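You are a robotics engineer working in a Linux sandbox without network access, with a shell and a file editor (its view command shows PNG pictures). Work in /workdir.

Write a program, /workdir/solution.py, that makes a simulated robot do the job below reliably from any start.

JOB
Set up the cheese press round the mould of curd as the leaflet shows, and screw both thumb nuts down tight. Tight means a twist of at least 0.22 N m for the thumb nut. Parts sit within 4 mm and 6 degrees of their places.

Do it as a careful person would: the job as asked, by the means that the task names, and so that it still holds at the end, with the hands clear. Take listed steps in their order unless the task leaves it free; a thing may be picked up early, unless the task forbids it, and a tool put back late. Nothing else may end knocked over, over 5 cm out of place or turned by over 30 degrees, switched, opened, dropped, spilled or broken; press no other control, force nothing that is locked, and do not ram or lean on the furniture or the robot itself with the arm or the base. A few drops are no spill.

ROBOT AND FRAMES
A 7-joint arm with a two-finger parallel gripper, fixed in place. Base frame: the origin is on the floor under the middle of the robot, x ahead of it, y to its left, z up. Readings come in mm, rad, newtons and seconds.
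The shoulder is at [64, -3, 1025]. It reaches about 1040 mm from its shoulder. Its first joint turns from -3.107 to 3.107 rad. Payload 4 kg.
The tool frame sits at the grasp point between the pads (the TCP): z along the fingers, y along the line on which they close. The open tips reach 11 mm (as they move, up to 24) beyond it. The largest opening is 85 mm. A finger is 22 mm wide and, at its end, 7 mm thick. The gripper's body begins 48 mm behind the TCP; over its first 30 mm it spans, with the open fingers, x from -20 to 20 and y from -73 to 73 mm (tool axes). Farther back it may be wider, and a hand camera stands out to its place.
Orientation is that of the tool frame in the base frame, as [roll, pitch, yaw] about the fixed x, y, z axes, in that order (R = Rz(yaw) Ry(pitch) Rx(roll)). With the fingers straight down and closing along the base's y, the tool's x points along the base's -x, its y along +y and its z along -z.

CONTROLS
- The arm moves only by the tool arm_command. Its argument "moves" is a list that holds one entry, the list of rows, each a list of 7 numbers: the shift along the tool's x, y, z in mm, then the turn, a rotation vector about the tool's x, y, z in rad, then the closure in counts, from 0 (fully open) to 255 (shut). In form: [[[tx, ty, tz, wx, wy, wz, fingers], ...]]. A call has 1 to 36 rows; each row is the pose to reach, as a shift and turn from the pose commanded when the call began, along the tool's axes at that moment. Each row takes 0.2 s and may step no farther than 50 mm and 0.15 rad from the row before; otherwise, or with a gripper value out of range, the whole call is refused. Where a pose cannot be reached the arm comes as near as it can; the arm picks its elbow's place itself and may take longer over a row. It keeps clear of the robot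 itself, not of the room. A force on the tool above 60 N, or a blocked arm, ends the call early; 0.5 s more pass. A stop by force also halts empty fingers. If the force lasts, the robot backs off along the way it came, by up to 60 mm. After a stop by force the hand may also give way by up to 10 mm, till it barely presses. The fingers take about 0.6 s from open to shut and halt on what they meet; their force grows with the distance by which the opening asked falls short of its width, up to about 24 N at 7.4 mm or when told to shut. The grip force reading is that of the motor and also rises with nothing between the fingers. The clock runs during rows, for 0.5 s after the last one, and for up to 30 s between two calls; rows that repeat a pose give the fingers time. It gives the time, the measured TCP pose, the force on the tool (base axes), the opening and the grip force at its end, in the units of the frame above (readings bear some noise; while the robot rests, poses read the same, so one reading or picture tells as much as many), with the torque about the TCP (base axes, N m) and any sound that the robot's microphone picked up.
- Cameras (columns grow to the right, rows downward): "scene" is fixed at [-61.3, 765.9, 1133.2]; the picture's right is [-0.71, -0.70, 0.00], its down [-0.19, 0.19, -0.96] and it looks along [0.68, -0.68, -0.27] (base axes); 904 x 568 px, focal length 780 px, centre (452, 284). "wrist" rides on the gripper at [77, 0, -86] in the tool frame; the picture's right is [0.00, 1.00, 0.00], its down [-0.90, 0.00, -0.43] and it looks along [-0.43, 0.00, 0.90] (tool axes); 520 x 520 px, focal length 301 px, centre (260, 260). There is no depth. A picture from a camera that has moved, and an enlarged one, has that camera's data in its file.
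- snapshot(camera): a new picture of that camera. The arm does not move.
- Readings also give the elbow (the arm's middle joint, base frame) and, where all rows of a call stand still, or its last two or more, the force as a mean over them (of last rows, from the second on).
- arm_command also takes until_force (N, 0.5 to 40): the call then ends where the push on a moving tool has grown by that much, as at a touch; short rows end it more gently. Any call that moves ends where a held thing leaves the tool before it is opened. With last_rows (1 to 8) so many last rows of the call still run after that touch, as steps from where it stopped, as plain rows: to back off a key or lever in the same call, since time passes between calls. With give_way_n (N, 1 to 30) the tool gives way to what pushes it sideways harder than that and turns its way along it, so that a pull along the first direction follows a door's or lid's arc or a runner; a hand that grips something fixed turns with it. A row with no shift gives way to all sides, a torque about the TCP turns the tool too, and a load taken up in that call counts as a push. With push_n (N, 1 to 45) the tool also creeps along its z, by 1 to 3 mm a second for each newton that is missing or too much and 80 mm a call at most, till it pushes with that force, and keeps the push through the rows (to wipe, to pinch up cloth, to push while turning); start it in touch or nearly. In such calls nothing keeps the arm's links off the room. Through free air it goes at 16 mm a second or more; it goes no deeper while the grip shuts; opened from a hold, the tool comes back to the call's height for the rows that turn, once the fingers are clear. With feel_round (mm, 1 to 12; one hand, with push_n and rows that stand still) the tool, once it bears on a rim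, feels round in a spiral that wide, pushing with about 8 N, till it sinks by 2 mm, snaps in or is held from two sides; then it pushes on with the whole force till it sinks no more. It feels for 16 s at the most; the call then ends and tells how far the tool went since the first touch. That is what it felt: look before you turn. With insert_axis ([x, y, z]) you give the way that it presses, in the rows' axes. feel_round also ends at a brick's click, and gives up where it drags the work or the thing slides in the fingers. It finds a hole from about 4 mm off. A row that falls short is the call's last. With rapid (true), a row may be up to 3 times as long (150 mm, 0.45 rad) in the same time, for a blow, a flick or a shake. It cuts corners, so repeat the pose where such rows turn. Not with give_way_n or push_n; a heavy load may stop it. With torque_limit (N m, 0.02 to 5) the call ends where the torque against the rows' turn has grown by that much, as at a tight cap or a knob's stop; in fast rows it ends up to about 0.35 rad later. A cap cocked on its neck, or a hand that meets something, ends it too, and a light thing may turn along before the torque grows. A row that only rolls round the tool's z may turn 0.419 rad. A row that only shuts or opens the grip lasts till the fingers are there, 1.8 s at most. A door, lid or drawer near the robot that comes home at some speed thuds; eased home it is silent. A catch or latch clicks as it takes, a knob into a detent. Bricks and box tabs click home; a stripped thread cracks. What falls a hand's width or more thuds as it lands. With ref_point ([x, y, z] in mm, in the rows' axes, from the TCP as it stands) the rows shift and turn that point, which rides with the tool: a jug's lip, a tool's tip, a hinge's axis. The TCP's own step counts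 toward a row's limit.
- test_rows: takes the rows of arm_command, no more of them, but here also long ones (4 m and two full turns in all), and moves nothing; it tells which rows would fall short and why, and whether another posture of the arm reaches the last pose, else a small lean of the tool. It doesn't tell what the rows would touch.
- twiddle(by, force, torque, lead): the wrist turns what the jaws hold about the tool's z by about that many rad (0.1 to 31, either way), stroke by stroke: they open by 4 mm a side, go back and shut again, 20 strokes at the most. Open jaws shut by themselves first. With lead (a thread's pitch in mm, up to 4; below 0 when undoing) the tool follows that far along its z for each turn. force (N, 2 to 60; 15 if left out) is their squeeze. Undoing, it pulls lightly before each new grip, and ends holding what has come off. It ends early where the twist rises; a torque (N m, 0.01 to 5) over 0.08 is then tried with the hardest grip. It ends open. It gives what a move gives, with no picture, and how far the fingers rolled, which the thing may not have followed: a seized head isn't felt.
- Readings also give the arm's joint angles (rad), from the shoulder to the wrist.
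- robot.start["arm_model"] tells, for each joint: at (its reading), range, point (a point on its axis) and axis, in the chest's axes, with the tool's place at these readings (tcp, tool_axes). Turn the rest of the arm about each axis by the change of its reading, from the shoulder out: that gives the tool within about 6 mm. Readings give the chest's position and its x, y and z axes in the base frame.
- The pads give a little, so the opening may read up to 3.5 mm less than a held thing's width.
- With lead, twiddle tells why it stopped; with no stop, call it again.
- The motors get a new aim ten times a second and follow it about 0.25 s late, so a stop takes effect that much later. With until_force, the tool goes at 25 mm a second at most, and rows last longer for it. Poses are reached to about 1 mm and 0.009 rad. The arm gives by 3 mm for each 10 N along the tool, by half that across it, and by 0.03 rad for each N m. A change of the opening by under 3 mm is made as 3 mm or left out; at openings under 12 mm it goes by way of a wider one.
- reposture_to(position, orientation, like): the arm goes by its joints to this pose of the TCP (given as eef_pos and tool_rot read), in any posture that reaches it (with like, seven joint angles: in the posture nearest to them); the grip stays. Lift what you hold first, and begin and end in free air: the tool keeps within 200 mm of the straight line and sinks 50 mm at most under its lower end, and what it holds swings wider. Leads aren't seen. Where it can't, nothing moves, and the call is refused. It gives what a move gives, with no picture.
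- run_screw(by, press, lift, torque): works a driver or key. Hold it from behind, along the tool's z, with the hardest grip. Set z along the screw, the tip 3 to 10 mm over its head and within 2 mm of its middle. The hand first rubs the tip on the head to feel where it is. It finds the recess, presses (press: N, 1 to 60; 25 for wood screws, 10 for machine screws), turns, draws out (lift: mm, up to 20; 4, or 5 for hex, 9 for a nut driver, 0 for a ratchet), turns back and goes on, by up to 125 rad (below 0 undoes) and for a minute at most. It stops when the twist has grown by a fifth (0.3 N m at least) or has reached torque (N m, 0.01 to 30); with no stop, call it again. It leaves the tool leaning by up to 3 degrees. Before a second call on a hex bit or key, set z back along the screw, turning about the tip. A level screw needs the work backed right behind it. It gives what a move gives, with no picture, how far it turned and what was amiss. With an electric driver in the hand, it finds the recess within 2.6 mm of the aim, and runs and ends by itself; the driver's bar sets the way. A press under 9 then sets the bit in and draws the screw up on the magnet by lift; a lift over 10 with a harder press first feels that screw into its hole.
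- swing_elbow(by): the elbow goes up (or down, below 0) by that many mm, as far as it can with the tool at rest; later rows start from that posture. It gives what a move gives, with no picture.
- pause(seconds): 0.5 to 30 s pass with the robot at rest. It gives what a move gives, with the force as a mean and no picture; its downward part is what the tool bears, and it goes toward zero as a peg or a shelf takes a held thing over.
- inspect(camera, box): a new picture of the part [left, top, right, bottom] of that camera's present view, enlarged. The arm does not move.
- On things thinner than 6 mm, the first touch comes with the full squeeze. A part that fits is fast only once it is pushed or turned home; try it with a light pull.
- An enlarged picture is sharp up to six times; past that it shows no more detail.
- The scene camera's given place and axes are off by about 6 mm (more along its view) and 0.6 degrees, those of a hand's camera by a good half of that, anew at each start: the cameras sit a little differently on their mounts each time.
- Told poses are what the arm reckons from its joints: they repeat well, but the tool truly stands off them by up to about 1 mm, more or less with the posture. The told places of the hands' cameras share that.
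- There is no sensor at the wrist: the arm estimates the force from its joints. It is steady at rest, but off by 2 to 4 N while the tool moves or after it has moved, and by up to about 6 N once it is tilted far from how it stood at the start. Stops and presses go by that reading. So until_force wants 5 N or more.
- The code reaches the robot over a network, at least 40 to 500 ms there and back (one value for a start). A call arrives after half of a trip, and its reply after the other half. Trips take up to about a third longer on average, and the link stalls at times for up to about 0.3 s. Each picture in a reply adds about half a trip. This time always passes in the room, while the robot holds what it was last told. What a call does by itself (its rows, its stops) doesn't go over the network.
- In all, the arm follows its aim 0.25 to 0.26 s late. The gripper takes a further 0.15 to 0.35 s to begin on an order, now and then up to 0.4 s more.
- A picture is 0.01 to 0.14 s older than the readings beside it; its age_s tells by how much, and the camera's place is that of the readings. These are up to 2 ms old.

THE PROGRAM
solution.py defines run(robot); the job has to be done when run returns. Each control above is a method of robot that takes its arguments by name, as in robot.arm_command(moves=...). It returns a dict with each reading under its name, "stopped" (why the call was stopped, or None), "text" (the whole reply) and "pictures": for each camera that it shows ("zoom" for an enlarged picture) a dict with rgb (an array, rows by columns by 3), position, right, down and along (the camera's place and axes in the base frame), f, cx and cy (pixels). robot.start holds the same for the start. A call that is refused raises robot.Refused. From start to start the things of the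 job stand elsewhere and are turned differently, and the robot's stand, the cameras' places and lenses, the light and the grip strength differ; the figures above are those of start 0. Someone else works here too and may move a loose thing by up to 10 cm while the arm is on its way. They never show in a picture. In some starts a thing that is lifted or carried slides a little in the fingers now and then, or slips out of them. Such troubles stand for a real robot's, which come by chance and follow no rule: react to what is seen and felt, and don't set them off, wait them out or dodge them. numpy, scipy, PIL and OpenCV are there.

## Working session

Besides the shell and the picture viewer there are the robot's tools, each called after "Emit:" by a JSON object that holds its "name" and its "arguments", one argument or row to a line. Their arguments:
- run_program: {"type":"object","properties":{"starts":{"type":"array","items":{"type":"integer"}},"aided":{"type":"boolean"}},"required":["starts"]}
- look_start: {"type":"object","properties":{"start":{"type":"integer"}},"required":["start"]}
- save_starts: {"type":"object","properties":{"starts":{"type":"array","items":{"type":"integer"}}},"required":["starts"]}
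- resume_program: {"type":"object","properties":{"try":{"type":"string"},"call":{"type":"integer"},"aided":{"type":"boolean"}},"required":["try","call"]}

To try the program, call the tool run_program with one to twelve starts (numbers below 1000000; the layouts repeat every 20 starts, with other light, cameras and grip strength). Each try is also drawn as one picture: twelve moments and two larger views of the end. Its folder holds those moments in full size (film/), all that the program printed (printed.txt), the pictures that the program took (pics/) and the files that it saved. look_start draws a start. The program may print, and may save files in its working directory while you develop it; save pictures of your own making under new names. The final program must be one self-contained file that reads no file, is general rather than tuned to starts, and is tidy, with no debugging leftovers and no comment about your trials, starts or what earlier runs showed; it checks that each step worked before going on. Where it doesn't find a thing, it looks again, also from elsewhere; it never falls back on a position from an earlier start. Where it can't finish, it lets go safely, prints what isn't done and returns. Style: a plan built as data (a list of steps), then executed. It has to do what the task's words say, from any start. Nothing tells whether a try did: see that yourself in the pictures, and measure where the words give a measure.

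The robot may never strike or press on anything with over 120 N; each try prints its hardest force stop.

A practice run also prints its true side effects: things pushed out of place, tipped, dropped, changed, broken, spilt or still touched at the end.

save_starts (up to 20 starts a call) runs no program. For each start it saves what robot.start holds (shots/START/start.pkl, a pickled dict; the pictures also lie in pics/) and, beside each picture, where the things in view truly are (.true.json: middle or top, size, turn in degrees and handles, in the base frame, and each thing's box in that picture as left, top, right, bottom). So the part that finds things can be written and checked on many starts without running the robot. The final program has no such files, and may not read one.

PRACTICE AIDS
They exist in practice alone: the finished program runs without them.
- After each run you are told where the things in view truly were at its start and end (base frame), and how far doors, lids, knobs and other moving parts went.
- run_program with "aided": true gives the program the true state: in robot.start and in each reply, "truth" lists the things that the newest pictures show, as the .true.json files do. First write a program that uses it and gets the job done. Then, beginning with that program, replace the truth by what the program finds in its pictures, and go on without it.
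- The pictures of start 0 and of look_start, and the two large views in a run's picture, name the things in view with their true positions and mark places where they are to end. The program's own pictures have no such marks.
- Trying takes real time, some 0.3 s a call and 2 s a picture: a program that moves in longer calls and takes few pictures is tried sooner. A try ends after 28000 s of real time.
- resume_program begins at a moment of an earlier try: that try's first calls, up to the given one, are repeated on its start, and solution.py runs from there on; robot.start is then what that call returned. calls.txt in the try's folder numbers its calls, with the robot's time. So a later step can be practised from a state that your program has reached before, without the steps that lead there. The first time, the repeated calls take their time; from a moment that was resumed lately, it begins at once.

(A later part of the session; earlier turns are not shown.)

```bash
cd /workdir/dev; cat build.sh; wc -l p*.py; cat p1_shapes.py
```

```text
#!/bin/bash
# usage: build.sh [extra dev modules...]
cd /workdir/dev; cat p[0-9]_*.py "$@" > ../solution.py; python3 -m py_compile ../solution.py && wc -l ../solution.py
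  270 p1_shapes.py
  285 p2_vision.py
  173 p3_arm.py
  245 p4_bench.py
  392 p5_steps.py
 1365 total
"""Sets up the cheese press round the mould of curd and tightens both thumb nuts.

Lengths are in mm, angles in rad, places in the robot's base frame. Parts are found by
fitting models of their shapes to pictures from the wrist camera.
"""
import copy
import itertools
import re
from collections import namedtuple
from contextlib import suppress
from dataclasses import dataclass

import cv2
import numpy as np
from scipy import ndimage, sparse
from scipy.spatial import Delaunay, cKDTree
from scipy.spatial.transform import Rotation

X, Y, Z = np.eye(3)
QUARTER = np.pi / 2
TABLE = 740.0                               # height of the table top
WORK_AREA = (290, 930, -420, 660)           # x and y limits of the search for parts
RODS = (-85.0, 85.0)                        # the rods' places along the base and the bars


class Trouble(Exception):
    """Something did not go as planned."""


# ---------------------------------------------------------------- geometry

def unit(v):
    return v / np.maximum(np.linalg.norm(v, axis=-1, keepdims=True), 1e-9)


def turn(vector):
    return Rotation.from_rotvec(vector).as_matrix()


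def turn_vector(R):
    return Rotation.from_matrix(R).as_rotvec()


def wrap(angle, period=2 * np.pi):
    return (angle + period / 2) % period - period / 2


def bearing(v):
    return float(np.arctan2(v[1], v[0]))


def direction(angle):
    return np.array([np.cos(angle), np.sin(angle), 0.0])


def at_height(point, z):
    return np.array([point[0], point[1], z], float)


@dataclass
class Pose:
    p: np.ndarray
    R: np.ndarray

    def __matmul__(self, other):
        return Pose(self.p + self.R @ other.p, self.R @ other.R)

    def inverse(self):
        return Pose(-self.R.T @ self.p, self.R.T)

    def out(self, points):
        return points @ self.R.T + self.p

    def into(self, points):
        return (points - self.p) @ self.R

    def turned(self, R, about):
        return Pose(about + R @ (self.p - about), R @ self.R)

    def shifted(self, by):
        return Pose(self.p + by, self.R)

    def spun(self, angle):
        return Pose(self.p, self.R @ turn(angle * Z))

    @property
    def tipped(self):
        """By how many quarter turns it is off upright."""
        return round(np.arccos(np.clip(self.R[2, 2], -1, 1)) / QUARTER)


HERE = Pose(np.zeros(3), np.eye(3))


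class Round(namedtuple("Round", "r low high bevel bore x lobes", defaults=(0.0, 0.0, 0.0, 0.0))):
    """An upright cylinder or tube with bevelled ends. Eight lobes may swell it by a share of its radius."""

    def distance(self, P):
        out = np.hypot(P[..., 0] - self.x, P[..., 1])
        if self.lobes:
            out = out / (1 + self.lobes * np.cos(8 * np.arctan2(P[..., 1], P[..., 0])))
        side = np.maximum(out - self.r, self.bore - out) if self.bore else out - self.r
        end = np.maximum(self.low - P[..., 2], P[..., 2] - self.high)
        inside = np.maximum(np.maximum(side, end), (side + end + self.bevel) * 0.707)
        return np.where((side > 0) & (end > 0), np.maximum(inside, np.hypot(side, end)), inside)

    def edges(self, eye=None):
        """Points and tangents of the rims, and of the outline as seen from `eye`."""
        b, rims = self.bevel, set()
        for r, top in [(self.r, self.r - b)] + [(self.bore, self.bore + b)] * bool(self.bore):
            rims |= {(top, self.high), (r, self.high - b), (r, self.low + b)}
        for r, z in sorted(rims):
            a = np.linspace(0, 2 * np.pi, int(np.clip(r * 3, 24, 90)), endpoint=False)[:, None]
            ring = np.hstack([np.cos(a), np.sin(a), 0 * a]) * (1 + self.lobes * np.cos(8 * a))
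            yield r * ring + [self.x, 0, z], unit(np.roll(ring, -1, 0) - np.roll(ring, 1, 0))
        if eye is not None and np.hypot(*eye[:2]) > 1.1 * self.r:
            z = np.arange(self.low + b + 1, self.high - b, 2.5)[:, None]
            for side in (-1, 1):
                a = bearing(eye) + side * np.arccos(self.r / np.hypot(*eye[:2]))
                yield self.r * direction(a) + z * Z, np.tile(Z, (len(z), 1))


class Box(namedtuple("Box", "low high")):
    """A box between two corners."""

    def distance(self, P):
        d = np.maximum(self.low - P, P - self.high)
        return np.linalg.norm(np.maximum(d, 0), axis=-1) + np.minimum(d.max(-1), 0)

    def edges(self, eye):
        for axis, corner in itertools.product(range(3), self.corners):
            if corner[axis] == self.low[axis]:
                along = np.eye(3)[axis]
                s = np.arange(2, self.high[axis] - self.low[axis] - 1, 4.0)[:, None]
                yield corner + s * along, np.tile(along, (len(s), 1))

    @property
    def corners(self):
        return np.array(list(itertools.product(*zip(self.low, self.high))), float)


class Shape:
    """Solids less holes, and the colours of their skin. The origin is the middle of the foot."""

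    def __init__(self, solids, holes, *colours):
        self.solids, self.holes, self.colours = solids, holes, colours
        self.round = isinstance(solids[0], Round)
        self.half = np.max([(s.r, s.r) if self.round else s.high[:2] for s in solids], 0)
        self.height = max(s.high if self.round else s.high[2] for s in solids)
        self.radius = np.linalg.norm([*self.half[self.round:], self.height / 2])
        self.skin = self.surface()
        points = np.vstack([self.edges(1e4 * Z)[0], self.skin])
        self.hull = points[np.unique(np.round(points / 7), axis=0, return_index=True)[1]]

    def distance(self, P):
        d = np.min([s.distance(P) for s in self.solids], 0)
        return np.max([d] + [-h.distance(P) for h in self.holes], 0)

    def surface(self):
        step = max(1.5, np.sqrt(self.half.prod()) / 14)
        axes = [np.arange(-h - step, h + 2 * step, step) for h in self.half]
        P = np.stack(np.meshgrid(*axes, np.arange(-step, self.height + 2 * step, step)), -1).reshape(-1, 3)
        P = P[abs(self.distance(P)) < step / 2 + 0.01]
        for _ in range(3):
            slope = np.stack([self.distance(P + e) - self.distance(P - e) for e in np.eye(3) * 0.05], -1)
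            P = P - unit(slope) * self.distance(P)[:, None]
        return P[abs(self.distance(P)) < 0.1]

    def edges(self, eye):
        edges = itertools.chain(*(s.edges(eye) for s in self.solids), *(h.edges() for h in self.holes))
        P, T = map(np.vstack, zip(*edges))
        real = abs(self.distance(P)) < 0.3
        return P[real], T[real]


@dataclass(eq=False)
class Thing:
    kind: str
    pose: Pose

    @property
    def shape(self):
        return LYING_SPRING if self.kind == "spring" and self.pose.tipped == 1 else SHAPES[self.kind]

    def distance(self, P):
        return self.shape.distance(self.pose.into(P))

    @property
    def middle(self):
        return self.pose.out(Z * self.shape.height / 2)

    @property
    def has_yaw(self):
        """Whether it looks different when turned on the spot."""
        return not self.shape.round or self.pose.tipped == 1

    def reversed(self):
        """The same thing end for end."""
        return Thing(self.kind, self.pose.turned(turn(np.pi * self.pose.R[:, 1]), self.middle))

    def lookalikes(self):
        """The thing itself and, if it lies on its side and is too stubby to tell which way, turned every way."""
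        stubby = self.pose.tipped == 1 and self.shape.height < 3 * self.shape.half[0]
        angles = np.arange(6 * (1 + (self.kind in ONE_WAY)) if stubby else 1) * np.pi / 6
        return [Thing(self.kind, self.pose.turned(turn(angle * Z), self.middle)) for angle in angles]


def resting(kind, spot, yaw=0.0, tipped=0):
    """A part that rests on this spot, tipped by so many quarter turns."""
    shape, R = SHAPES[kind], turn(yaw * Z) @ turn(tipped * QUARTER * Y)
    middle = spot + Z * (shape.half[0] if tipped == 1 else shape.height / 2)
    return Thing(kind, Pose(middle - R[:, 2] * shape.height / 2, R))


# ---------------------------------------------------------------- the parts and the hand

# Colours as (red - green, green - blue, brightness) on a log scale, relative to the table
# top: first the mean, then the tolerance.
COLOURS = {
    "curd": ((0.08, 0.45, -0.1), (0.1, 0.2, 0.5)),
    "pine": ((0.09, 0.19, 0.1), (0.07, 0.11, 0.5)),
    "walnut": ((0.48, 0.32, -0.95), (0.17, 0.2, 0.6)),
    "beech": ((0.30, 0.48, -0.15), (0.13, 0.22, 0.5)),
    "brass": ((0.37, 0.85, -0.55), (0.2, 0.4, 0.7)),
    "blue": ((-0.46, -0.38, -0.35), (0.25, 0.25, 0.6)),
    "black": ((0.08, 0.0, -1.6), (0.2, 0.25, 0.55)),
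    "white": ((-0.04, -0.05, 0.35), (0.1, 0.15, 0.35)),
    "steel": ((0.08, 0.07, -0.4), (0.1, 0.15, 0.6)),
    "coil": ((0.02, -0.02, -0.25), (0.15, 0.2, 1.2)),
}
ROD_HOLES = [Round(4.8, -0.25, 18.25, x=x) for x in RODS]
SHAPES = {
    "base": Shape([Box((-110, -75, 0), (110, 75, 32))], [Round(61, 26, 32.25)], "pine"),
    "rod": Shape([Round(4, 0, 179, 0.8)], [], "steel"),
    "pan": Shape([Round(60, 0, 18, 0, 58), Round(50, 3, 9, 1, 46), Round(58.5, 0, 4)], [], "steel"),
    "mould": Shape([Round(45, 0, 72, 0, 42), Round(42.5, 0, 49)], [], "white", "curd"),
    "follower": Shape([Round(40, 0, 8, 0.8), Round(9, 6, 26, 2)], [], "blue"),
    "block": Shape([Round(20, 0, 40, 0.8, 9.6)], [], "beech"),
    "dark bar": Shape([Box((-105, -17, 0), (105, 17, 18))], ROD_HOLES + [Round(9.5, 8, 18.25)], "walnut"),
    "post": Shape([Round(9, 0, 85, 0.8), *(Round(9, stripe, stripe + 5) for stripe in (60, 67, 74))], [], "white"),
    "seat": Shape([Round(14, 0, 10, 0.8, 4.8)], [], "brass"),
    "spring": Shape([Round(9.2, 0, 36, 1.2, 6)], [], "coil"),
    "pale bar": Shape([Box((-105, -17, 0), (105, 17, 16))],
                      [hole._replace(high=16.25) for hole in ROD_HOLES] + [Round(10.5, -0.25, 16.25)], "pine"),
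    "nut": Shape([Round(17.3, 6, 20, 1.5), Round(9, 0, 7)], [Round(4, -0.25, 20.25)], "black"),
    "lobed nut": Shape([Round(17.3, 6, 20, 1.5, lobes=0.04)], [Round(4, -0.25, 20.25, lobes=0.04)], "black"),
}
LYING_SPRING = Shape([Round(9.2, 0, 36)], [], "coil")
ROLLERS = ("block", "post", "seat", "spring", "nut")        # can come to lie on their sides
ONE_WAY = ("post", "nut")                                   # those of them that have a top end


def fingertip(opening):
    """How far the fingertips reach beyond the TCP."""
    return float(np.sqrt(57.5 ** 2 - (opening / 2 - 5.5) ** 2) - 33)


def finger_boxes(opening):
    """The fingers and their links, in the tool frame."""
    y, z = opening / 2, fingertip(opening)
    finger = [((-11, y, z - 38), (11, y + 7, z)), ((-9, y + 7, z - 40), (9, y + 14, z - 5)),
              ((-18, y + 1, z - 57), (18, y + 31, z - 38)), ((-20, 9, -90), (20, max(y + 31, 62), z - 55))]
    mirrored = [((a[0], -b[1], a[2]), (b[0], -a[1], b[2])) for a, b in finger]
    return [Box(*b) for b in finger + mirrored] + [Box((-20, -38, -80), (20, 38, -48))]


# The gripper's body, the wrist, its fitting and the camera, in the tool frame.
WRIST_BOXES = [Box((-55, -42, -130), (42, 42, -80)), Box((-46, -46, -340), (46, 46, -130)),
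               Box((40, -46, -175), (85, 46, -140)), Box((42, -20, -125), (108, 20, -76))]
WRIST_CORNERS = np.vstack([box.corners for box in WRIST_BOXES])
```

```bash
cd /workdir/dev; cat p2_vision.py
```

```text
# ---------------------------------------------------------------- seeing

def smooth(image, sigma):
    return cv2.GaussianBlur(image, (0, 0), sigma)


def edge_field(image, sigma):
    """Edges as vectors at twice their angle, of length near 1 where the edge is clear."""
    image = smooth(image, sigma)
    gx, gy = (cv2.Sobel(image, cv2.CV_32F, *d, scale=sigma / 8) for d in ((1, 0), (0, 1)))
    xx, yy, xy = (np.einsum("ijk,ijk->ij", a, b) for a, b in ((gx, gx), (gy, gy), (gx, gy)))
    return np.dstack([xx - yy, 2 * xy]) / (xx + yy + 0.03 ** 2)[..., None]


def edge_pattern(tangents):
    """What `edge_field` holds at edges that run this way."""
    twice = 2 * np.arctan2(tangents[:, 1], tangents[:, 0])
    return -np.c_[np.cos(twice), np.sin(twice)]


class View:
    """A picture from the wrist camera. `seat` corrects the told place of the camera."""

    def __init__(self, picture, tool, opening, seat):
        self.rgb, self.f = picture["rgb"], picture["f"]
        self.centre = np.array([picture["cx"], picture["cy"]])
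        axes = np.array([picture[k] for k in ("right", "down", "along")], float).T
        self.told = Pose(np.array(picture["position"], float), Rotation.from_matrix(axes).as_matrix())
        self.tool, self.camera = tool, self.told @ seat
        self.log = smooth(np.log(self.rgb.astype(np.float32) + 6), 0.7)
        self.free = np.pad(np.ones(np.subtract(self.rgb.shape[:2], 6), np.float32), 3)
        for box in finger_boxes(opening):
            outline = cv2.convexHull(np.int32(self.project(tool.out(box.corners))))
            cv2.fillConvexPoly(self.free, outline, 0)
        self.fields = {}

    def project(self, P):
        local = self.camera.into(P)
        return local[..., :2] / np.maximum(local[..., 2:], 5) * self.f + self.centre

    def sample(self, image, P):
        uv = (self.project(P) - 0.5).astype(np.float32)
        return cv2.remap(image, uv, None, cv2.INTER_LINEAR, borderMode=cv2.BORDER_REPLICATE)

    def pixel(self, point):
        """The size of a pixel at this point."""
        return max(self.camera.into(point)[2], 5) / self.f

    def sees(self, P, things):
        """Which points are in the picture and hidden neither by the hand nor by these things."""
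        seen = self.sample(self.free, P[None])[0] > 0.9
        way = unit(self.camera.p - P)
        for thing in things:
            radius = thing.shape.radius
            depth = ((thing.middle - P) * way).sum(1, keepdims=True)
            near = seen & (np.linalg.norm(P + way * np.maximum(depth, 0) - thing.middle, axis=1) < radius)
            if near.any():
                first = np.maximum(depth[near] - radius, 0.6)
                steps = first + (depth[near] + radius - first) * np.linspace(0, 1, 36) ** 1.7
                rays = P[near, None] + way[near, None] * steps[..., None]
                seen[near] = (thing.distance(rays) > -0.12).all(1)
        return seen

    def suited_to(self, thing, white):
        """The view itself, or for a lying spring one in which its turns merge into one body on a dark ground."""
        if thing.shape is not LYING_SPRING:
            return self
        size = int(6 / self.pixel(thing.middle)) | 1
        grey, disc = self.log.mean(2), cv2.getStructuringElement(cv2.MORPH_ELLIPSE, (size, size))
        ridges = cv2.morphologyEx(grey, cv2.MORPH_CLOSE, disc) - cv2.morphologyEx(grey, cv2.MORPH_OPEN, disc)
        light = white.mean() - 3 + 18 * np.clip(ridges - 0.05, 0, 0.16)
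        view = copy.copy(self)
        view.log, view.fields = smooth(self.log + np.float32(light - grey)[..., None], size / 6), {}
        return view

    def edges_of(self, group, others):
        """The visible edge points of a group of things, and their tangents."""
        edges = [(t.pose, *t.shape.edges(t.pose.into(self.camera.p))) for t in group]
        P = np.vstack([pose.out(P) for pose, P, _ in edges])
        T = np.vstack([T @ pose.R.T for pose, _, T in edges])
        seen = self.sees(P, [*group, *(t for t in others if t not in group)])
        return P[seen], T[seen]

    def edge_match(self, P, T, moved, blur):
        """How well the picture's edges run along these, for each set of moved points."""
        sigma = max(1.4 ** round(np.log(blur / self.pixel(P.mean(0))) / np.log(1.4)), 0.8)
        if sigma not in self.fields:
            self.fields[sigma] = edge_field(self.log, sigma)
        pattern = edge_pattern(self.project(P + T) - self.project(P))
        return np.einsum("ijk,jk->i", self.sample(self.fields[sigma], moved), pattern)

    def edge_offsets(self, P, T, across, reach):
        """How far across each edge the picture's edge lies, and its clearness."""
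        pixel = self.pixel(P.mean(0))
        reach = max(reach, 1.6 * pixel)
        s = np.linspace(-1.5 * reach, 1.5 * reach, 49)
        line = P[:, None] + s[:, None] * across[:, None]
        profile = sum(self.sample(self.log, line + k * T[:, None]) for k in (-0.5, 0, 0.5)) / 3
        sigma = max(pixel * 0.7, reach / 10, 0.08) / (s[1] - s[0])
        slope = np.linalg.norm(ndimage.gaussian_filter1d(profile, sigma, axis=1, order=1), axis=-1) * sigma
        peaks = (slope == ndimage.maximum_filter1d(slope, 3, axis=1)) & (abs(s) <= reach)
        merit = peaks * np.sqrt(slope) * np.exp(-(s / reach) ** 2)
        best = merit.argmax(1)
        strength = slope[np.arange(len(P)), best] * (merit.max(1) > 0)
        return s[best], strength ** 2 / (strength ** 2 + 0.02 ** 2)


def likeness(log, colours, white):
    """How like the nearest of some colours these pixels are, from 0 to 1."""
    tones = (log - white) @ np.float32([[1, 0, 0], [-1, 1, 1], [0, -1, 0]])
    offs = [(((tones - mean) / spread) ** 2).sum(-1) for mean, spread in np.float32([COLOURS[c] for c in colours])]
    return np.exp(-np.min(offs, 0) / 2)


def motions(view, P, frame, doubt):
    """How the points move before the camera as each of the twelve unknowns of a fit changes."""
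    parts = []
    for sign, pose in ((1, frame), (-1, view.camera)):
        axes = sign * pose.R.T[:, None]
        parts += [axes + 0 * P, np.cross(axes, P - pose.p)]
    return np.vstack(parts) * doubt[:, None, None]


def search(edges, frame, doubt):
    """The change, in units of the doubt, that matches best: tried at random, ever more finely."""
    skip = sum(len(P) for _, P, _ in edges) // (150 + 25 * len(edges)) + 1
    edges = [(view, P[::skip], T[::skip], motions(view, P[::skip], frame, doubt)) for view, P, T in edges]
    reach = np.mean([np.sqrt((moves ** 2).sum((0, 2)).mean()) for *_, moves in edges])
    unknowns, chance, results = np.count_nonzero(doubt), np.random.default_rng(0), []
    for _ in range(min(unknowns - 1, 5) or 1):
        best = np.zeros((1, 12))
        for size in (0.6, 0.3, 0.15, 0.08, 0.04):
            tries = best[chance.integers(len(best), size=min(30 * unknowns ** 2, 750))]
            tries = np.clip(tries + size * chance.normal(size=tries.shape), -1.2, 1.2) * (doubt > 0)
            tries, blur = np.vstack([best, tries]), max(reach * size / 14, 0.35)
            match = sum(view.edge_match(P, T, P + np.tensordot(tries, moves, 1), blur) for view, P, T, moves in edges)
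            match *= 1 - 0.04 * (tries ** 2).sum(1)
            best = tries[np.argsort(-match)[:10]]
        results.append((match.max(), best[0]))
    return max(results, key=lambda result: result[0])[1]


def refinement(edges, frame, doubt, reach):
    """The change, in units of the doubt, that lays the edges on those seen within reach."""
    rows = []
    for view, P, T in edges:
        across = unit(np.cross(T, P - view.camera.p))
        slopes = (motions(view, P, frame, doubt) * across).sum(2).T
        rows.append(np.column_stack([slopes, *view.edge_offsets(P, T, across, reach)]))
    rows, step = np.vstack(rows), np.zeros(12)
    A, offset, clearness = rows[:, :12], rows[:, 12], rows[:, 13]
    for spread in (1.0, 0.6, 0.4, 0.3):
        weight = clearness / (1 + ((offset - A @ step) / (spread * reach)) ** 2) ** 2
        step = np.linalg.solve(A.T * weight @ A + 4 * np.eye(12), A.T * weight @ offset)
    return step


def fit(views, group, others, doubt, frame=None, camera_doubt=(0,) * 6):
    """Moves a rigid group of things till its edges lie on those in the pictures.

    `doubt` is how far its place and turn may be off, along and about the axes of `frame`.
    With `camera_doubt` the camera's seat on the hand is fitted too, and the views are set by it.
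    """
    doubt = np.r_[doubt, camera_doubt]
    frame = frame or HERE.shifted(np.mean([t.middle for t in group], 0))
    for reaches in ([None], [1.0, 0.8, 0.6, 0.45]):
        edges = [(view, *view.edges_of(group, others)) for view in views]
        edges = [e for e in edges if len(e[1]) > 8]
        for reach in reaches if edges else []:
            step = doubt * (refinement(edges, frame, doubt, reach) if reach else search(edges, frame, doubt))
            change = frame @ Pose(step[:3], turn(step[3:6])) @ frame.inverse()
            edges = [(view, change.out(P), T @ change.R.T) for view, P, T in edges]
            for thing in group:
                thing.pose = change @ thing.pose
            for view in views:
                view.camera = view.camera @ Pose(step[6:9], turn(step[9:]))


Rating = namedtuple("Rating", "edges colour seen")


def rate(views, thing, others, white):
    """How well the thing's edges and colour agree with the pictures, and how much of it shows."""
    edge, colour, counts = 0.0, 0.0, np.zeros(2)
    skin = thing.pose.out(thing.shape.skin[::len(thing.shape.skin) // 300 + 1])
    for view in views:
        P, T = view.edges_of([thing], others)
        seen = skin[view.sees(skin, [thing, *(t for t in others if t is not thing)])]
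        if len(P) and len(seen):
            edge += view.edge_match(P, T, P[None], 0.4)[0]
            colour += likeness(view.sample(view.log, seen[None]), thing.shape.colours, white).sum()
            counts += len(P), len(seen)
    return Rating(max(edge, 0) / (counts[0] + 10), colour / (counts[1] + 5), counts[1] / len(skin))


def stripes(views, thing, white):
    """How much more colourful the upper half of a thing is than its lower half."""
    P, upper = thing.pose.out(thing.shape.skin), thing.shape.skin[:, 2] > thing.shape.height / 2
    colour = np.concatenate([np.ptp(view.sample(view.log, P[None])[0] - white, axis=1) for view in views])
    seen, upper = np.concatenate([view.sees(P, [thing]) for view in views]), np.tile(upper, len(views))
    return np.subtract(*(colour[seen & half].sum() / ((seen & half).sum() + 5) for half in (upper, ~upper)))


class Map:
    """Several pictures laid over each other as the table looks from above."""

    STEP = 1.5

    def __init__(self, views, white):
        x0, x1, y0, y1 = WORK_AREA
        x, y = np.meshgrid(np.arange(x0, x1, self.STEP), np.arange(y0, y1, self.STEP))
        self.cells, self.views, self.white = np.dstack([x, y, TABLE + 0 * x]), views, white

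    def layers(self, model, height):
        """Edges, and likeness to the model's colours, on a plane at this height over the table."""
        total, count = 0.0, 0.3
        for view in self.views:
            P = self.cells + height * Z
            view = view.suited_to(Thing(model.kind, Pose(at_height(view.camera.p, TABLE), model.pose.R)), self.white)
            log, free = view.sample(view.log, P), view.sample(view.free, P)[..., None]
            total = total + free * np.dstack([edge_field(log, 0.9), likeness(log, model.shape.colours, self.white)])
            count = count + free
        return total / count

    def response(self, layer, P, values):
        reach = int(np.abs(P[:, :2]).max() / self.STEP) + 2
        kernel = np.zeros((2 * reach + 1,) * 2, np.float32)
        column, row = np.int32(np.round(P[:, :2] / self.STEP)).T + reach
        np.add.at(kernel, (row, column), values / len(P))
        return cv2.filter2D(layer, -1, kernel, borderType=cv2.BORDER_CONSTANT)

    def guesses(self, kind, count, tipped=0, floor=0.0):
        """The places where a part of this kind most likely rests, so tipped and so high over the table."""
        model = resting(kind, 0 * Z, tipped=tipped)
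        shape, pose, body = model.shape, model.pose, model.shape.solids[0]
        P, T = shape.edges(pose.into(1e4 * Z))
        P, T = pose.out(P), T @ pose.R.T
        height = max(pose.out(z * Z)[2] for z in (body.low, body.high)) if shape.round else shape.height
        rim = (P[:, 2] > height - 2.5) & ((P[:, 2] < height + 2.5) | (tipped == 1)) & (abs(T[:, 2]) < 0.7)
        skin = pose.out(shape.skin[shape.distance(shape.skin + pose.R[2]) > 0.5])
        layers = self.layers(model, floor + height)
        yaws = np.arange(0, np.pi * (1 + (kind in ONE_WAY)), max(0.052, 3 / shape.radius)) if model.has_yaw else [0.0]
        best, best_yaw = np.zeros((2, *self.cells.shape[:2]), np.float32)
        for yaw in yaws:
            R = turn(yaw * Z)
            pattern = edge_pattern(T[rim] @ R.T)
            edges = sum(self.response(layers[..., k], P[rim] @ R.T, pattern[:, k]) for k in (0, 1))
            score = np.maximum(edges, 0) ** 2 * (self.response(layers[..., 2], skin @ R.T, 1.0) + 0.1)
            best_yaw[score > best], best = yaw, np.maximum(score, best)
        if "black" in shape.colours:            # shadows are dark too, but have no light ground round them
            ring = (shape.radius + 14) * np.array([direction(angle) for angle in np.arange(40) * np.pi / 20])
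            best /= self.response(layers[..., 2], ring, 1.0) + 0.1
        top = (best > 1e-4) & (best == ndimage.maximum_filter(best, 15))
        for k in np.argsort(-best[top])[:count]:
            yield resting(kind, self.cells[top][k] + floor * Z, best_yaw[top][k], tipped)


def stereo(a, b, step=2.5):
    """Points on what stands over the table, from two pictures taken side by side."""
    baseline = at_height(b.camera.p - a.camera.p, 0)
    u, v = np.meshgrid(np.arange(-700, 700, step), np.arange(-450, 450, step))
    P = at_height(a.camera.p + baseline / 2, TABLE) + np.dstack([u, v]) @ unit(np.array([baseline, np.cross(Z, baseline)]))
    free = [view.sample(view.free, P) > 0.9 for view in (a, b)]
    matcher = cv2.StereoSGBM_create(-56, 176, 7, 1200, 7000, 1, 31, 12, 200, 2, cv2.STEREO_SGBM_MODE_SGBM_3WAY)
    shifts = matcher.compute(*(view.sample(view.rgb, P) * f[..., None] for view, f in zip((a, b), free))) / 16
    rows, columns = np.nonzero((shifts > 0) & free[0])
    shift, P = shifts[rows, columns], P[rows, columns]
    P = P + (a.camera.p - P) * (shift / (shift + np.linalg.norm(baseline) / step))[:, None]
    return P[free[1][rows, np.maximum(np.int32(columns - shift), 0)] & (P[:, 2] > TABLE + 12)]


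def dense(P):
    """One point for each cell that holds several."""
    _, first, count = np.unique(np.round(P / 12), axis=0, return_index=True, return_counts=True)
    return P[first[count > 3]]


def standing(P):
    """The points without the small patches that float in the air."""
    pairs = cKDTree(P).query_pairs(32, output_type="ndarray")
    links = sparse.coo_matrix((np.ones(len(pairs)), pairs.T), shape=(len(P),) * 2)
    patch = sparse.csgraph.connected_components(links, directed=False)[1]
    return P[np.isin(patch, patch[P[:, 2] < TABLE + 35]) | (np.bincount(patch)[patch] > 60)]
```

```bash
cd /workdir/dev; cat p3_arm.py; cat p4_bench.py
```

```text
# ---------------------------------------------------------------- the arm

SHOULDER = np.array([60.0, 0.0, 1025.0])
UPPER_ARM, FOREARM, HAND = 420.8, 314.4, 309.5
JITTER = np.diag([0.4] * 3 + [0.003] * 3) ** 2      # scatter of the reached pose about the commanded one


class Lost(Trouble):
    """The part has left the fingers."""


def attitude(heading, lean=0.0):
    """Fingers down, the camera's side facing `heading`, the fingers leant towards that side."""
    return turn(heading * Z) @ np.diag([1.0, -1.0, -1.0]) @ turn(lean * Y)


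def heading_of(tool):
    return bearing(np.cross(Z, tool.R[:, 1]))


def azimuth(point):
    return bearing(point - SHOULDER)


def roll_of(tool):
    """About the angle of the arm's last joint."""
    return wrap(heading_of(tool) - azimuth(tool.p))


def spare_reach(tool):
    """How far this pose lies inside what the arm reaches with its upper arm leaning forward."""
    way = tool.p - HAND * tool.R[:, 2] - SHOULDER
    span = np.linalg.norm(way)
    corner = np.arccos(np.clip((span ** 2 + UPPER_ARM ** 2 - FOREARM ** 2) / (2 * span * UPPER_ARM), -1, 1))
    slant = np.arccos(way[2] / span) - corner
    elbow = UPPER_ARM * (direction(bearing(way)) * np.sin(slant) + Z * np.cos(slant))
    bend = np.arccos(np.clip(unit(way - elbow) @ tool.R[:, 2], -1, 1))
    return min(729 - span, span - 265, 200 * min(1.98 - bend, bend - 0.3, slant - 0.1))


def within_reach(tool):
    """The pose, drawn in or pushed out as far as the arm needs."""
    outward = direction(azimuth(tool.p))
    way = outward if (tool.p - HAND * tool.R[:, 2] - SHOULDER) @ outward < 400 else -outward
    poses = (tool.shifted(way * s) for s in range(0, 400, 3))
    return next((pose for pose in poses if spare_reach(pose) >= 0), tool)


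def line(start, end, step):
    """Poses from `start` to `end`; the hand turns the way round that its last joint allows."""
    sweep = azimuth(end.p) + roll_of(end) - azimuth(start.p) - roll_of(start)
    sweep = wrap(sweep) if abs(wrap(sweep)) < 0.3 else sweep
    bend = turn_vector((turn(sweep * Z) @ start.R).T @ end.R)
    rows = max(np.linalg.norm(end.p - start.p) / step, (abs(sweep) + np.linalg.norm(bend)) / 0.13, 1)
    return [Pose(start.p + k * (end.p - start.p), turn(k * sweep * Z) @ start.R @ turn(k * bend))
            for k in np.linspace(0, 1, int(np.ceil(rows - 0.02)) + 1)[1:]]


def thinned(start, poses, step):
    """As few of the poses as keep the rows within this step."""
    kept = [start]
    for pose, following in zip(poses, poses[1:]):
        if len(line(kept[-1], following, step)) > 1:
            kept += line(kept[-1], pose, step)
    return kept[1:] + line(kept[-1], poses[-1], step)


class Arm:
    """Moves the tool and the fingers, and takes pictures."""

    def __init__(self, robot):
        self.robot, self.opening, self.camera_seat = robot, 85.0, HERE
        self.held_width = None
        self.take_up(robot.start)
        first = View(robot.start["pictures"]["wrist"], self.tool, self.width, HERE)
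        self.mount = self.tool.inverse() @ first.told
        self.focus, self.side = first.f, len(first.rgb)

    def read(self, reply):
        self.reply, self.width = reply, reply["grip_width"]
        R = Rotation.from_euler("xyz", reply["tool_rot"]).as_matrix()
        self.tool = Pose(np.array(reply["eef_pos"], float), R)

    def take_up(self, reply):
        """Goes on from a pose that was not commanded here."""
        self.read(reply)
        self.aim, self.aim_doubt = self.tool, JITTER

    def follow(self, poses, guard=None):
        """Runs through these poses. With a guard, in N, it stops at a touch and then returns True."""
        options = {"until_force": guard} if guard else {}
        poses = [pose for a, b in zip([self.aim, *poses], poses) for pose in line(a, b, 45)]
        for first in range(0, len(poses), 22):
            stretch = [self.aim, *poses[first:first + 22]]
            steps = [self.aim.inverse() @ pose for pose in stretch[1:]]
            rows = [[*s.p.tolist(), *turn_vector(s.R).tolist(), 3 * (85 - self.opening)] for s in steps]
            reply = self.robot.arm_command(moves=[rows], **options)
            self.read(reply)
            touched = bool(guard) and "as much as was asked" in (reply["stopped"] or "")
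            fault = reply["stopped"] or "out of reach" in reply["text"] and "out of reach"
            if touched:
                passed = [p for a, b in zip(stretch, stretch[1:]) for p in line(a, b, 0.2)]
                self.aim = min(passed, key=lambda pose: np.linalg.norm(pose.p - self.tool.p))
                self.aim_doubt = self.aim_doubt + JITTER / 2
            elif fault:
                self.take_up(reply)
            else:
                self.settle(stretch[-1])
            if self.held_width and (self.width < min(self.held_width / 2, 8) or "left the tool" in (fault or "")):
                self.held_width = None
                raise Lost("the part slipped out of the fingers")
            if touched:
                return True
            if fault:
                raise Trouble("the arm stopped: " + fault)
        return False

    def settle(self, aim):
        """Keeps track of the commanded pose, about which the readings scatter, with a Kalman filter."""
        carry = np.eye(6)
        carry[:3, 3:] = np.cross(np.eye(3), aim.p - self.aim.p).T
        doubt = carry @ self.aim_doubt @ carry.T + JITTER / 100
        gain = doubt @ np.linalg.inv(doubt + JITTER) * (np.linalg.norm(self.reply["wrist_force"]) < 6)
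        off = gain @ np.r_[self.tool.p - aim.p, turn_vector(self.tool.R @ aim.R.T)]
        self.aim, self.aim_doubt = Pose(aim.p + off[:3], turn(off[3:]) @ aim.R), doubt - gain @ doubt

    def move(self, goal, step=25.0, guard=None):
        return self.follow(line(self.aim, goal, step), guard)

    def rise(self, by):
        self.follow([within_reach(pose) for pose in line(self.aim, self.aim.shifted(by * Z), 11)])

    def roll(self, by, step=0.13):
        """Turns the tool about its own axis, clockwise as seen from the wrist."""
        angles = np.linspace(0, by, int(abs(by) / step) + 2)[1:]
        self.follow([self.aim.spun(angle) for angle in angles])

    def unwind(self, limit=2.2):
        """Turns the last joint away from its stops."""
        angle = self.reply["joint angles"][6]
        if abs(angle) > limit:
            self.roll(angle - np.sign(angle) * (limit - 0.3))

    def straighten(self):
        """Brings the elbow and the wrist back to their plain posture. It wants free air."""
        joints = self.reply["joint angles"]
        if abs(joints[2]) > 0.7 or abs(joints[4]) > 1.4:
            like = [azimuth(self.tool.p), 0.2, 0.0, 1.5, 0.0, 1.0, float(roll_of(self.tool))]
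            with suppress(self.robot.Refused):
                self.take_up(self.robot.reposture_to(position=self.reply["eef_pos"],
                                                     orientation=self.reply["tool_rot"], like=like))

    def fingers(self, opening):
        self.opening, self.held_width = float(opening), None
        for _ in range(3):
            before = self.width
            self.follow([self.aim])
            if abs(self.width - opening) < 1.5 or abs(self.width - before) < 0.5:
                break

    def look(self, point=None, radius=None):
        """The whole picture, or an enlarged one of a ball round this point."""
        if point is None:
            picture = self.robot.snapshot(camera="wrist")["pictures"]["wrist"]
        else:
            x, y, z = (self.tool @ self.mount @ self.camera_seat).into(point)
            half = np.clip(radius * self.focus * np.linalg.norm([x, y, z]) / z ** 2, self.side / 12, self.side / 2)
            middle = np.clip(np.array([x, y]) / z * self.focus + self.side / 2, half, self.side - half)
            box = [*np.int32(middle - half).tolist(), *(np.int32(middle - half) + int(2 * half)).tolist()]
            picture = self.robot.inspect(camera="wrist", box=box)["pictures"]["zoom"]
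        return View(picture, self.tool, self.width, self.camera_seat)


# ---------------------------------------------------------------- the table and what is on it

# The loose parts and their numbers, those that are easiest to tell first.
KIT = {"follower": 1, "dark bar": 1, "pale bar": 1, "mould": 1, "pan": 1, "block": 1,
       "nut": 2, "seat": 2, "post": 1, "spring": 2}
# Rows from which the table is looked over, as x, heading and the stops in y. The sets take turns.
SURVEYS = [[(370, 0, (-400, -230, -60, 110, 280, 450)), (630, 0, (390, 210, 30, -150, -330)), (570, -1.6, (-270, -170))],
           [(440, 0, (-310, -140, 30, 200, 370, 530)), (690, 0, (290, 120, -50, -220))]]
# Heights over the table at which a part is looked for: on the table first, then on other things.
FLOORS = [(0.0,), (8.0, 20.0, 32.0)]


def sideways(thing, reach):
    """The doubt about a thing that rests level, and may be off by so much."""
    return [reach, reach, 0, 0, 0, thing.has_yaw * reach / (1.6 * thing.shape.radius)]


def convincing(kind, rating, edges=0.48):
    """Whether the pictures bear a part out. A coil has a ragged outline, and a colour that is easily matched."""
    allowance, colour = (0.18, 0.45) if kind == "spring" else (0.0, 0.12)
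    return rating.edges > edges - allowance and rating.colour > colour


def forearm_gap(tool, P):
    """The distance to these points from where the forearm may be when the wrist is low."""
    wrist = tool.p - HAND * tool.R[:, 2]
    if wrist[2] > TABLE + 280:
        return 40.0
    way = P - wrist + 100 * direction(azimuth(wrist))
    return np.maximum(np.hypot(way[:, 0], way[:, 1]) - 170, -way[:, 2] - 55).min(initial=40)


def gaps(tool, opening, obstacles, load=()):
    """The distance to the obstacles from each piece of the fingers, of their load, and of the arm behind them."""
    P, margins = tool.into(obstacles[0]), obstacles[1]
    near = (np.hypot(P[:, 0], P[:, 1]) < 170) & (P[:, 2] < 140)
    P, margins = P[near], margins[near]
    pieces = [*finger_boxes(opening), *load, *WRIST_BOXES]
    return np.r_[[np.min(piece.distance(P) - margins, initial=40) for piece in pieces], forearm_gap(tool, obstacles[0])]


class Bench:
    """Knows where everything stands, and takes the hand past it."""

    def __init__(self, arm):
        self.arm = arm
        self.press, self.loose = {}, []         # parts that are in place, by name, and the others
        self.held, self.hold = None, None       # the part in the fingers, and its pose in the tool frame
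        self.clutter = None                     # points on the things that are no parts
        self.white = None                       # the colour of the table top
        self.ground = np.empty((0, 2))          # points that are known to lie on the table top
        self.surveys = itertools.cycle(SURVEYS)

    @property
    def things(self):
        return [*self.press.values(), *self.loose]

    def rate(self, views, thing):
        views = [view.suited_to(thing, self.white) for view in views]
        return rate(views, thing, self.things + [self.held] * bool(self.held), self.white)

    def fit(self, views, group, doubt, frame=None):
        fit(views, group, self.things + [self.held] * bool(self.held), doubt, frame)

    def locate(self, views, part, reach, level=True):
        """Fits a loose part, at any height and slant unless it rests level, and rates it."""
        views = [view.suited_to(part, self.white) for view in views]
        if level:
            self.fit(views, [part], sideways(part, reach))
        else:
            slant = min(0.3, 15 / part.shape.radius)
            doubt = [reach + 3] * 3 + [slant, slant, 0 if part.shape.round else slant / 3]
            self.fit(views, [part], doubt, Pose(part.middle, part.pose.R))
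        return rate(views, part, self.things, self.white)

    def obstacles(self, without=None):
        """Points on everything but the table, each with the distance to keep from it."""
        hulls = np.vstack([t.pose.out(t.shape.hull) for t in self.things if t is not without])
        clutter = np.empty((0, 3)) if self.clutter is None else self.clutter
        return np.vstack([hulls, clutter]), np.r_[np.zeros(len(hulls)), 0.15 * (clutter[:, 2] - TABLE)]

    def travel(self, goal):
        """Takes the hand to a pose, going over whatever is in the way."""
        start, obstacles, best = self.arm.aim, self.obstacles(), (-np.inf, None)
        load = [Thing(self.held.kind, self.hold)] if self.held else []

        def room(pose):
            """Straight over the two ends the hand goes exactly, and needs less of a gap."""
            aside = min(np.hypot(*(pose.p - t.p)[:2]) + 70 * np.linalg.norm(pose.R - t.R) for t in (start, goal))
            return gaps(pose, self.arm.width, obstacles, load).min() + max(17 - aside / 2, 0)

        for level in np.arange(0, 360, 30) + max(start.p[2], goal.p[2]):
            stops = [start, *(Pose(at_height(t.p, level), t.R) for t in (start, goal)), goal]
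            legs = [[within_reach(pose) for pose in line(a, b, 12)] for a, b in zip(stops, stops[1:])]
            merit = min(22, *map(room, itertools.chain(*legs)))
            if merit > best[0] + 2:
                best = merit, legs
            if merit >= 20 or level > 1130:
                break
        if best[0] < 8:
            raise Trouble("there is no free way for the hand")
        for leg in best[1]:
            if np.abs(np.r_[leg[-1].p - self.arm.aim.p, 50 * (leg[-1].R - self.arm.aim.R).ravel()]).max() > 1:
                self.arm.follow(thinned(self.arm.aim, leg, 28 if self.held else 42))

    def view_from(self, point, heading, lean, distance):
        """Takes the camera to look at this point."""
        R = attitude(heading, lean)
        tool = Pose(point - R @ (self.arm.mount.p + distance * unit(Z - 0.15 * X)), R)
        obstacles = self.obstacles()
        poses = (within_reach(tool.shifted(up * Z)) for up in range(0, 300, 15))
        self.travel(next((p for p in poses if gaps(p, self.arm.width, obstacles).min() > 22), tool))

    def retreat(self):
        """Takes the hand up into free air."""
        self.arm.rise(max(1090 - self.arm.aim.p[2], 0))
        self.arm.unwind()
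        self.arm.straighten()

    def survey(self):
        """Looks over the whole table and notes the parts that are not yet in place."""
        arm, views, pairs, first = self.arm, [], [], self.clutter is None
        arm.fingers(85)
        for x, heading, stops in next(self.surveys):
            wide = []
            for y in stops:
                arm.move(Pose(np.array([x, y, 1090.0]), attitude(heading, 0.44)), 40)
                arm.straighten()
                views.append(arm.look(arm.tool.p + 140 * direction(heading) - 350 * Z, 210))
                wide += [arm.look()] if first else []
            pairs += zip(wide, wide[1:])
        if first:
            self.white = np.median(np.vstack([v.log[::4, ::4].reshape(-1, 3) for v in views]), 0)
            self.find_press(views)
            for view in itertools.chain(*pairs):
                view.camera = view.told @ arm.camera_seat
            self.clutter = standing(dense(np.vstack([stereo(*pair) for pair in pairs])))
        else:
            self.follow_press(views)
        self.loose = [part for part in self.loose if convincing(part.kind, self.locate(views, part, 3), 0.45)]
        chart = Map(views, self.white)
        for floors, kind in itertools.product(FLOORS[:1] if first else FLOORS, KIT):
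            self.seek(chart, kind, floors, undisturbed=first)
        self.clutter = standing(self.clutter)
        self.ground = np.vstack([self.ground, *(t.pose.out(t.shape.hull)[:, :2] for t in self.things)])

    def missing(self, kind):
        return KIT[kind] - sum(t.kind == kind for t in self.things)

    def seek(self, chart, kind, floors, undisturbed):
        """Notes the missing parts of this kind. Once things may have fallen, each needs a closer look."""
        tips = range(1 if undisturbed else 1 + (kind in ROLLERS) + (kind == "nut"))
        found = self.candidates(chart, kind, tips, floors) if self.missing(kind) else []
        for part in itertools.islice(filter(self.has_room, found), 5):
            if self.missing(kind) and (undisturbed or self.examine(part)):
                self.loose.append(part)
                self.clutter = self.clutter[np.min([t.distance(self.clutter) for t in self.things], 0) > 22]

    def candidates(self, chart, kind, tips=(0,), floors=(0.0,)):
        """Parts of this kind that the pictures show, tipped and raised by so much, the likeliest first."""
        scores = {}
        for tipped, floor in itertools.product(tips, floors):
            for guess in itertools.islice(filter(self.has_room, chart.guesses(kind, 40, tipped, floor)), 7):
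                reach = 11 if guess.shape.radius > 50 else 5 + tipped % 2
                ratings = {t: self.locate(chart.views, t, reach, level=not floor) for t in guess.lookalikes()}
                part = max(ratings, key=ratings.get)
                if convincing(kind, ratings[part]):
                    scores[part] = ratings[part].edges * min(ratings[part].colour, 0.35)
        return sorted(scores, key=scores.get, reverse=True)

    def examine(self, part):
        """Fits a part, either end up, to two close pictures. Returns whether it is really there."""
        views, lean = [], np.clip((np.hypot(*part.middle[:2]) - 470) / 400, -0.1, 0.3)
        for aside in (-85, 85):
            point = part.middle + aside * direction(azimuth(part.middle) + QUARTER)
            self.view_from(point, azimuth(point), lean, 190 + part.shape.radius)
            views.append(self.arm.look(part.middle, part.shape.radius + 15))
        for level in (True, False):
            rivals = [Thing(part.kind, part.pose), part.reversed()][:1 + (part.kind in ONE_WAY)]
            ratings = {rival: self.locate(views, rival, 5, level) for rival in rivals}
            best = max(rivals, key=lambda t: stripes(views, t, self.white) if t.kind == "post" else ratings[t].edges)
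            if convincing(part.kind, ratings[best], 0.58):
                part.pose = best.pose
                return True
        return False

    def has_room(self, part):
        """Whether a part can rest here: not inside another one, nor under anything else."""
        hull = part.pose.out(part.shape.hull)
        over = np.empty((0, 3)) if self.clutter is None else self.clutter
        over = over[over[:, 2] > hull[:, 2].max() + 20]
        return (all(t.distance(hull).min() > -3 and np.linalg.norm(t.middle - part.middle) > 8 for t in self.things)
                and (np.linalg.norm((over - part.middle)[:, :2], axis=1) < 25).sum() < 6)

    def free_spots(self, part, tipped):
        """Poses in which the part could rest among the other things, the nearest first."""
        others, ground = self.obstacles(without=part), Delaunay(self.ground)
        yaws = np.arange(8) * QUARTER / 2 if tipped == 1 else [heading_of(part.pose) + np.pi]
        for offset in sorted(itertools.product(range(-500, 501, 25), repeat=2), key=np.linalg.norm):
            for yaw in yaws:
                spot = resting(part.kind, at_height(part.middle[:2] + offset, TABLE), yaw, tipped)
                on_table = (ground.find_simplex(spot.pose.out(part.shape.hull)[:, :2]) >= 0).mean() > 0.8
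                if on_table and (spot.distance(others[0]) - others[1]).min() > 22:
                    yield spot

    def find_press(self, views):
        """Finds the base and its rods, and calibrates the camera on them."""
        self.press = {}
        base = next(iter(self.candidates(Map(views, self.white), "base")), None)
        if base is None:
            raise Trouble("the base of the press was not found")
        group = [base] + [Thing("rod", base.pose @ HERE.shifted(x * X + 38 * Z)) for x in RODS]
        self.press = dict(zip(("base", "rod 1", "rod 2"), group))
        views = list(views)
        for swing in (-1.6, 0, 1.6):
            self.view_from(base.pose.p + 60 * Z, azimuth(base.pose.p) + swing, 0.05, 380)
            views.append(self.arm.look(base.pose.p + 70 * Z, 170))
        for size in (1.0, 0.4):
            fit(views, group, [], sideways(base, 10 * size), camera_doubt=size * np.repeat([5, 0.01], 3))
        self.arm.camera_seat = views[0].told.inverse() @ views[0].camera

    def follow_press(self, views):
        """Follows the press, with all that is on it, in case it has been shifted."""
        base, group = self.press["base"], list(self.press.values())
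        self.fit(views, group, sideways(base, 5))
        if self.rate(views, base).edges < 0.45:
            guesses = list(Map(views, self.white).guesses("base", 5))
            for guess in guesses:
                fit(views, [guess], [], sideways(guess, 8))
            pose = max([base, *guesses], key=lambda t: rate(views, t, [], self.white).edges).pose
            change = pose.spun(0 if pose.R[:, 0] @ base.pose.R[:, 0] > 0 else np.pi) @ base.pose.inverse()
            for thing in group:
                thing.pose = change @ thing.pose

    def view_press(self):
        """A picture of the press from the front."""
        base = self.press["base"].pose
        ahead = bearing(base.R[:, 1] * np.sign(base.R[:, 1] @ direction(azimuth(base.p))))
        self.view_from(base.p + 130 * Z, ahead, 0.65, 295)
        self.arm.straighten()
        view = self.arm.look(base.p + 125 * Z, 175)
        self.follow_press([view])
        return view
```

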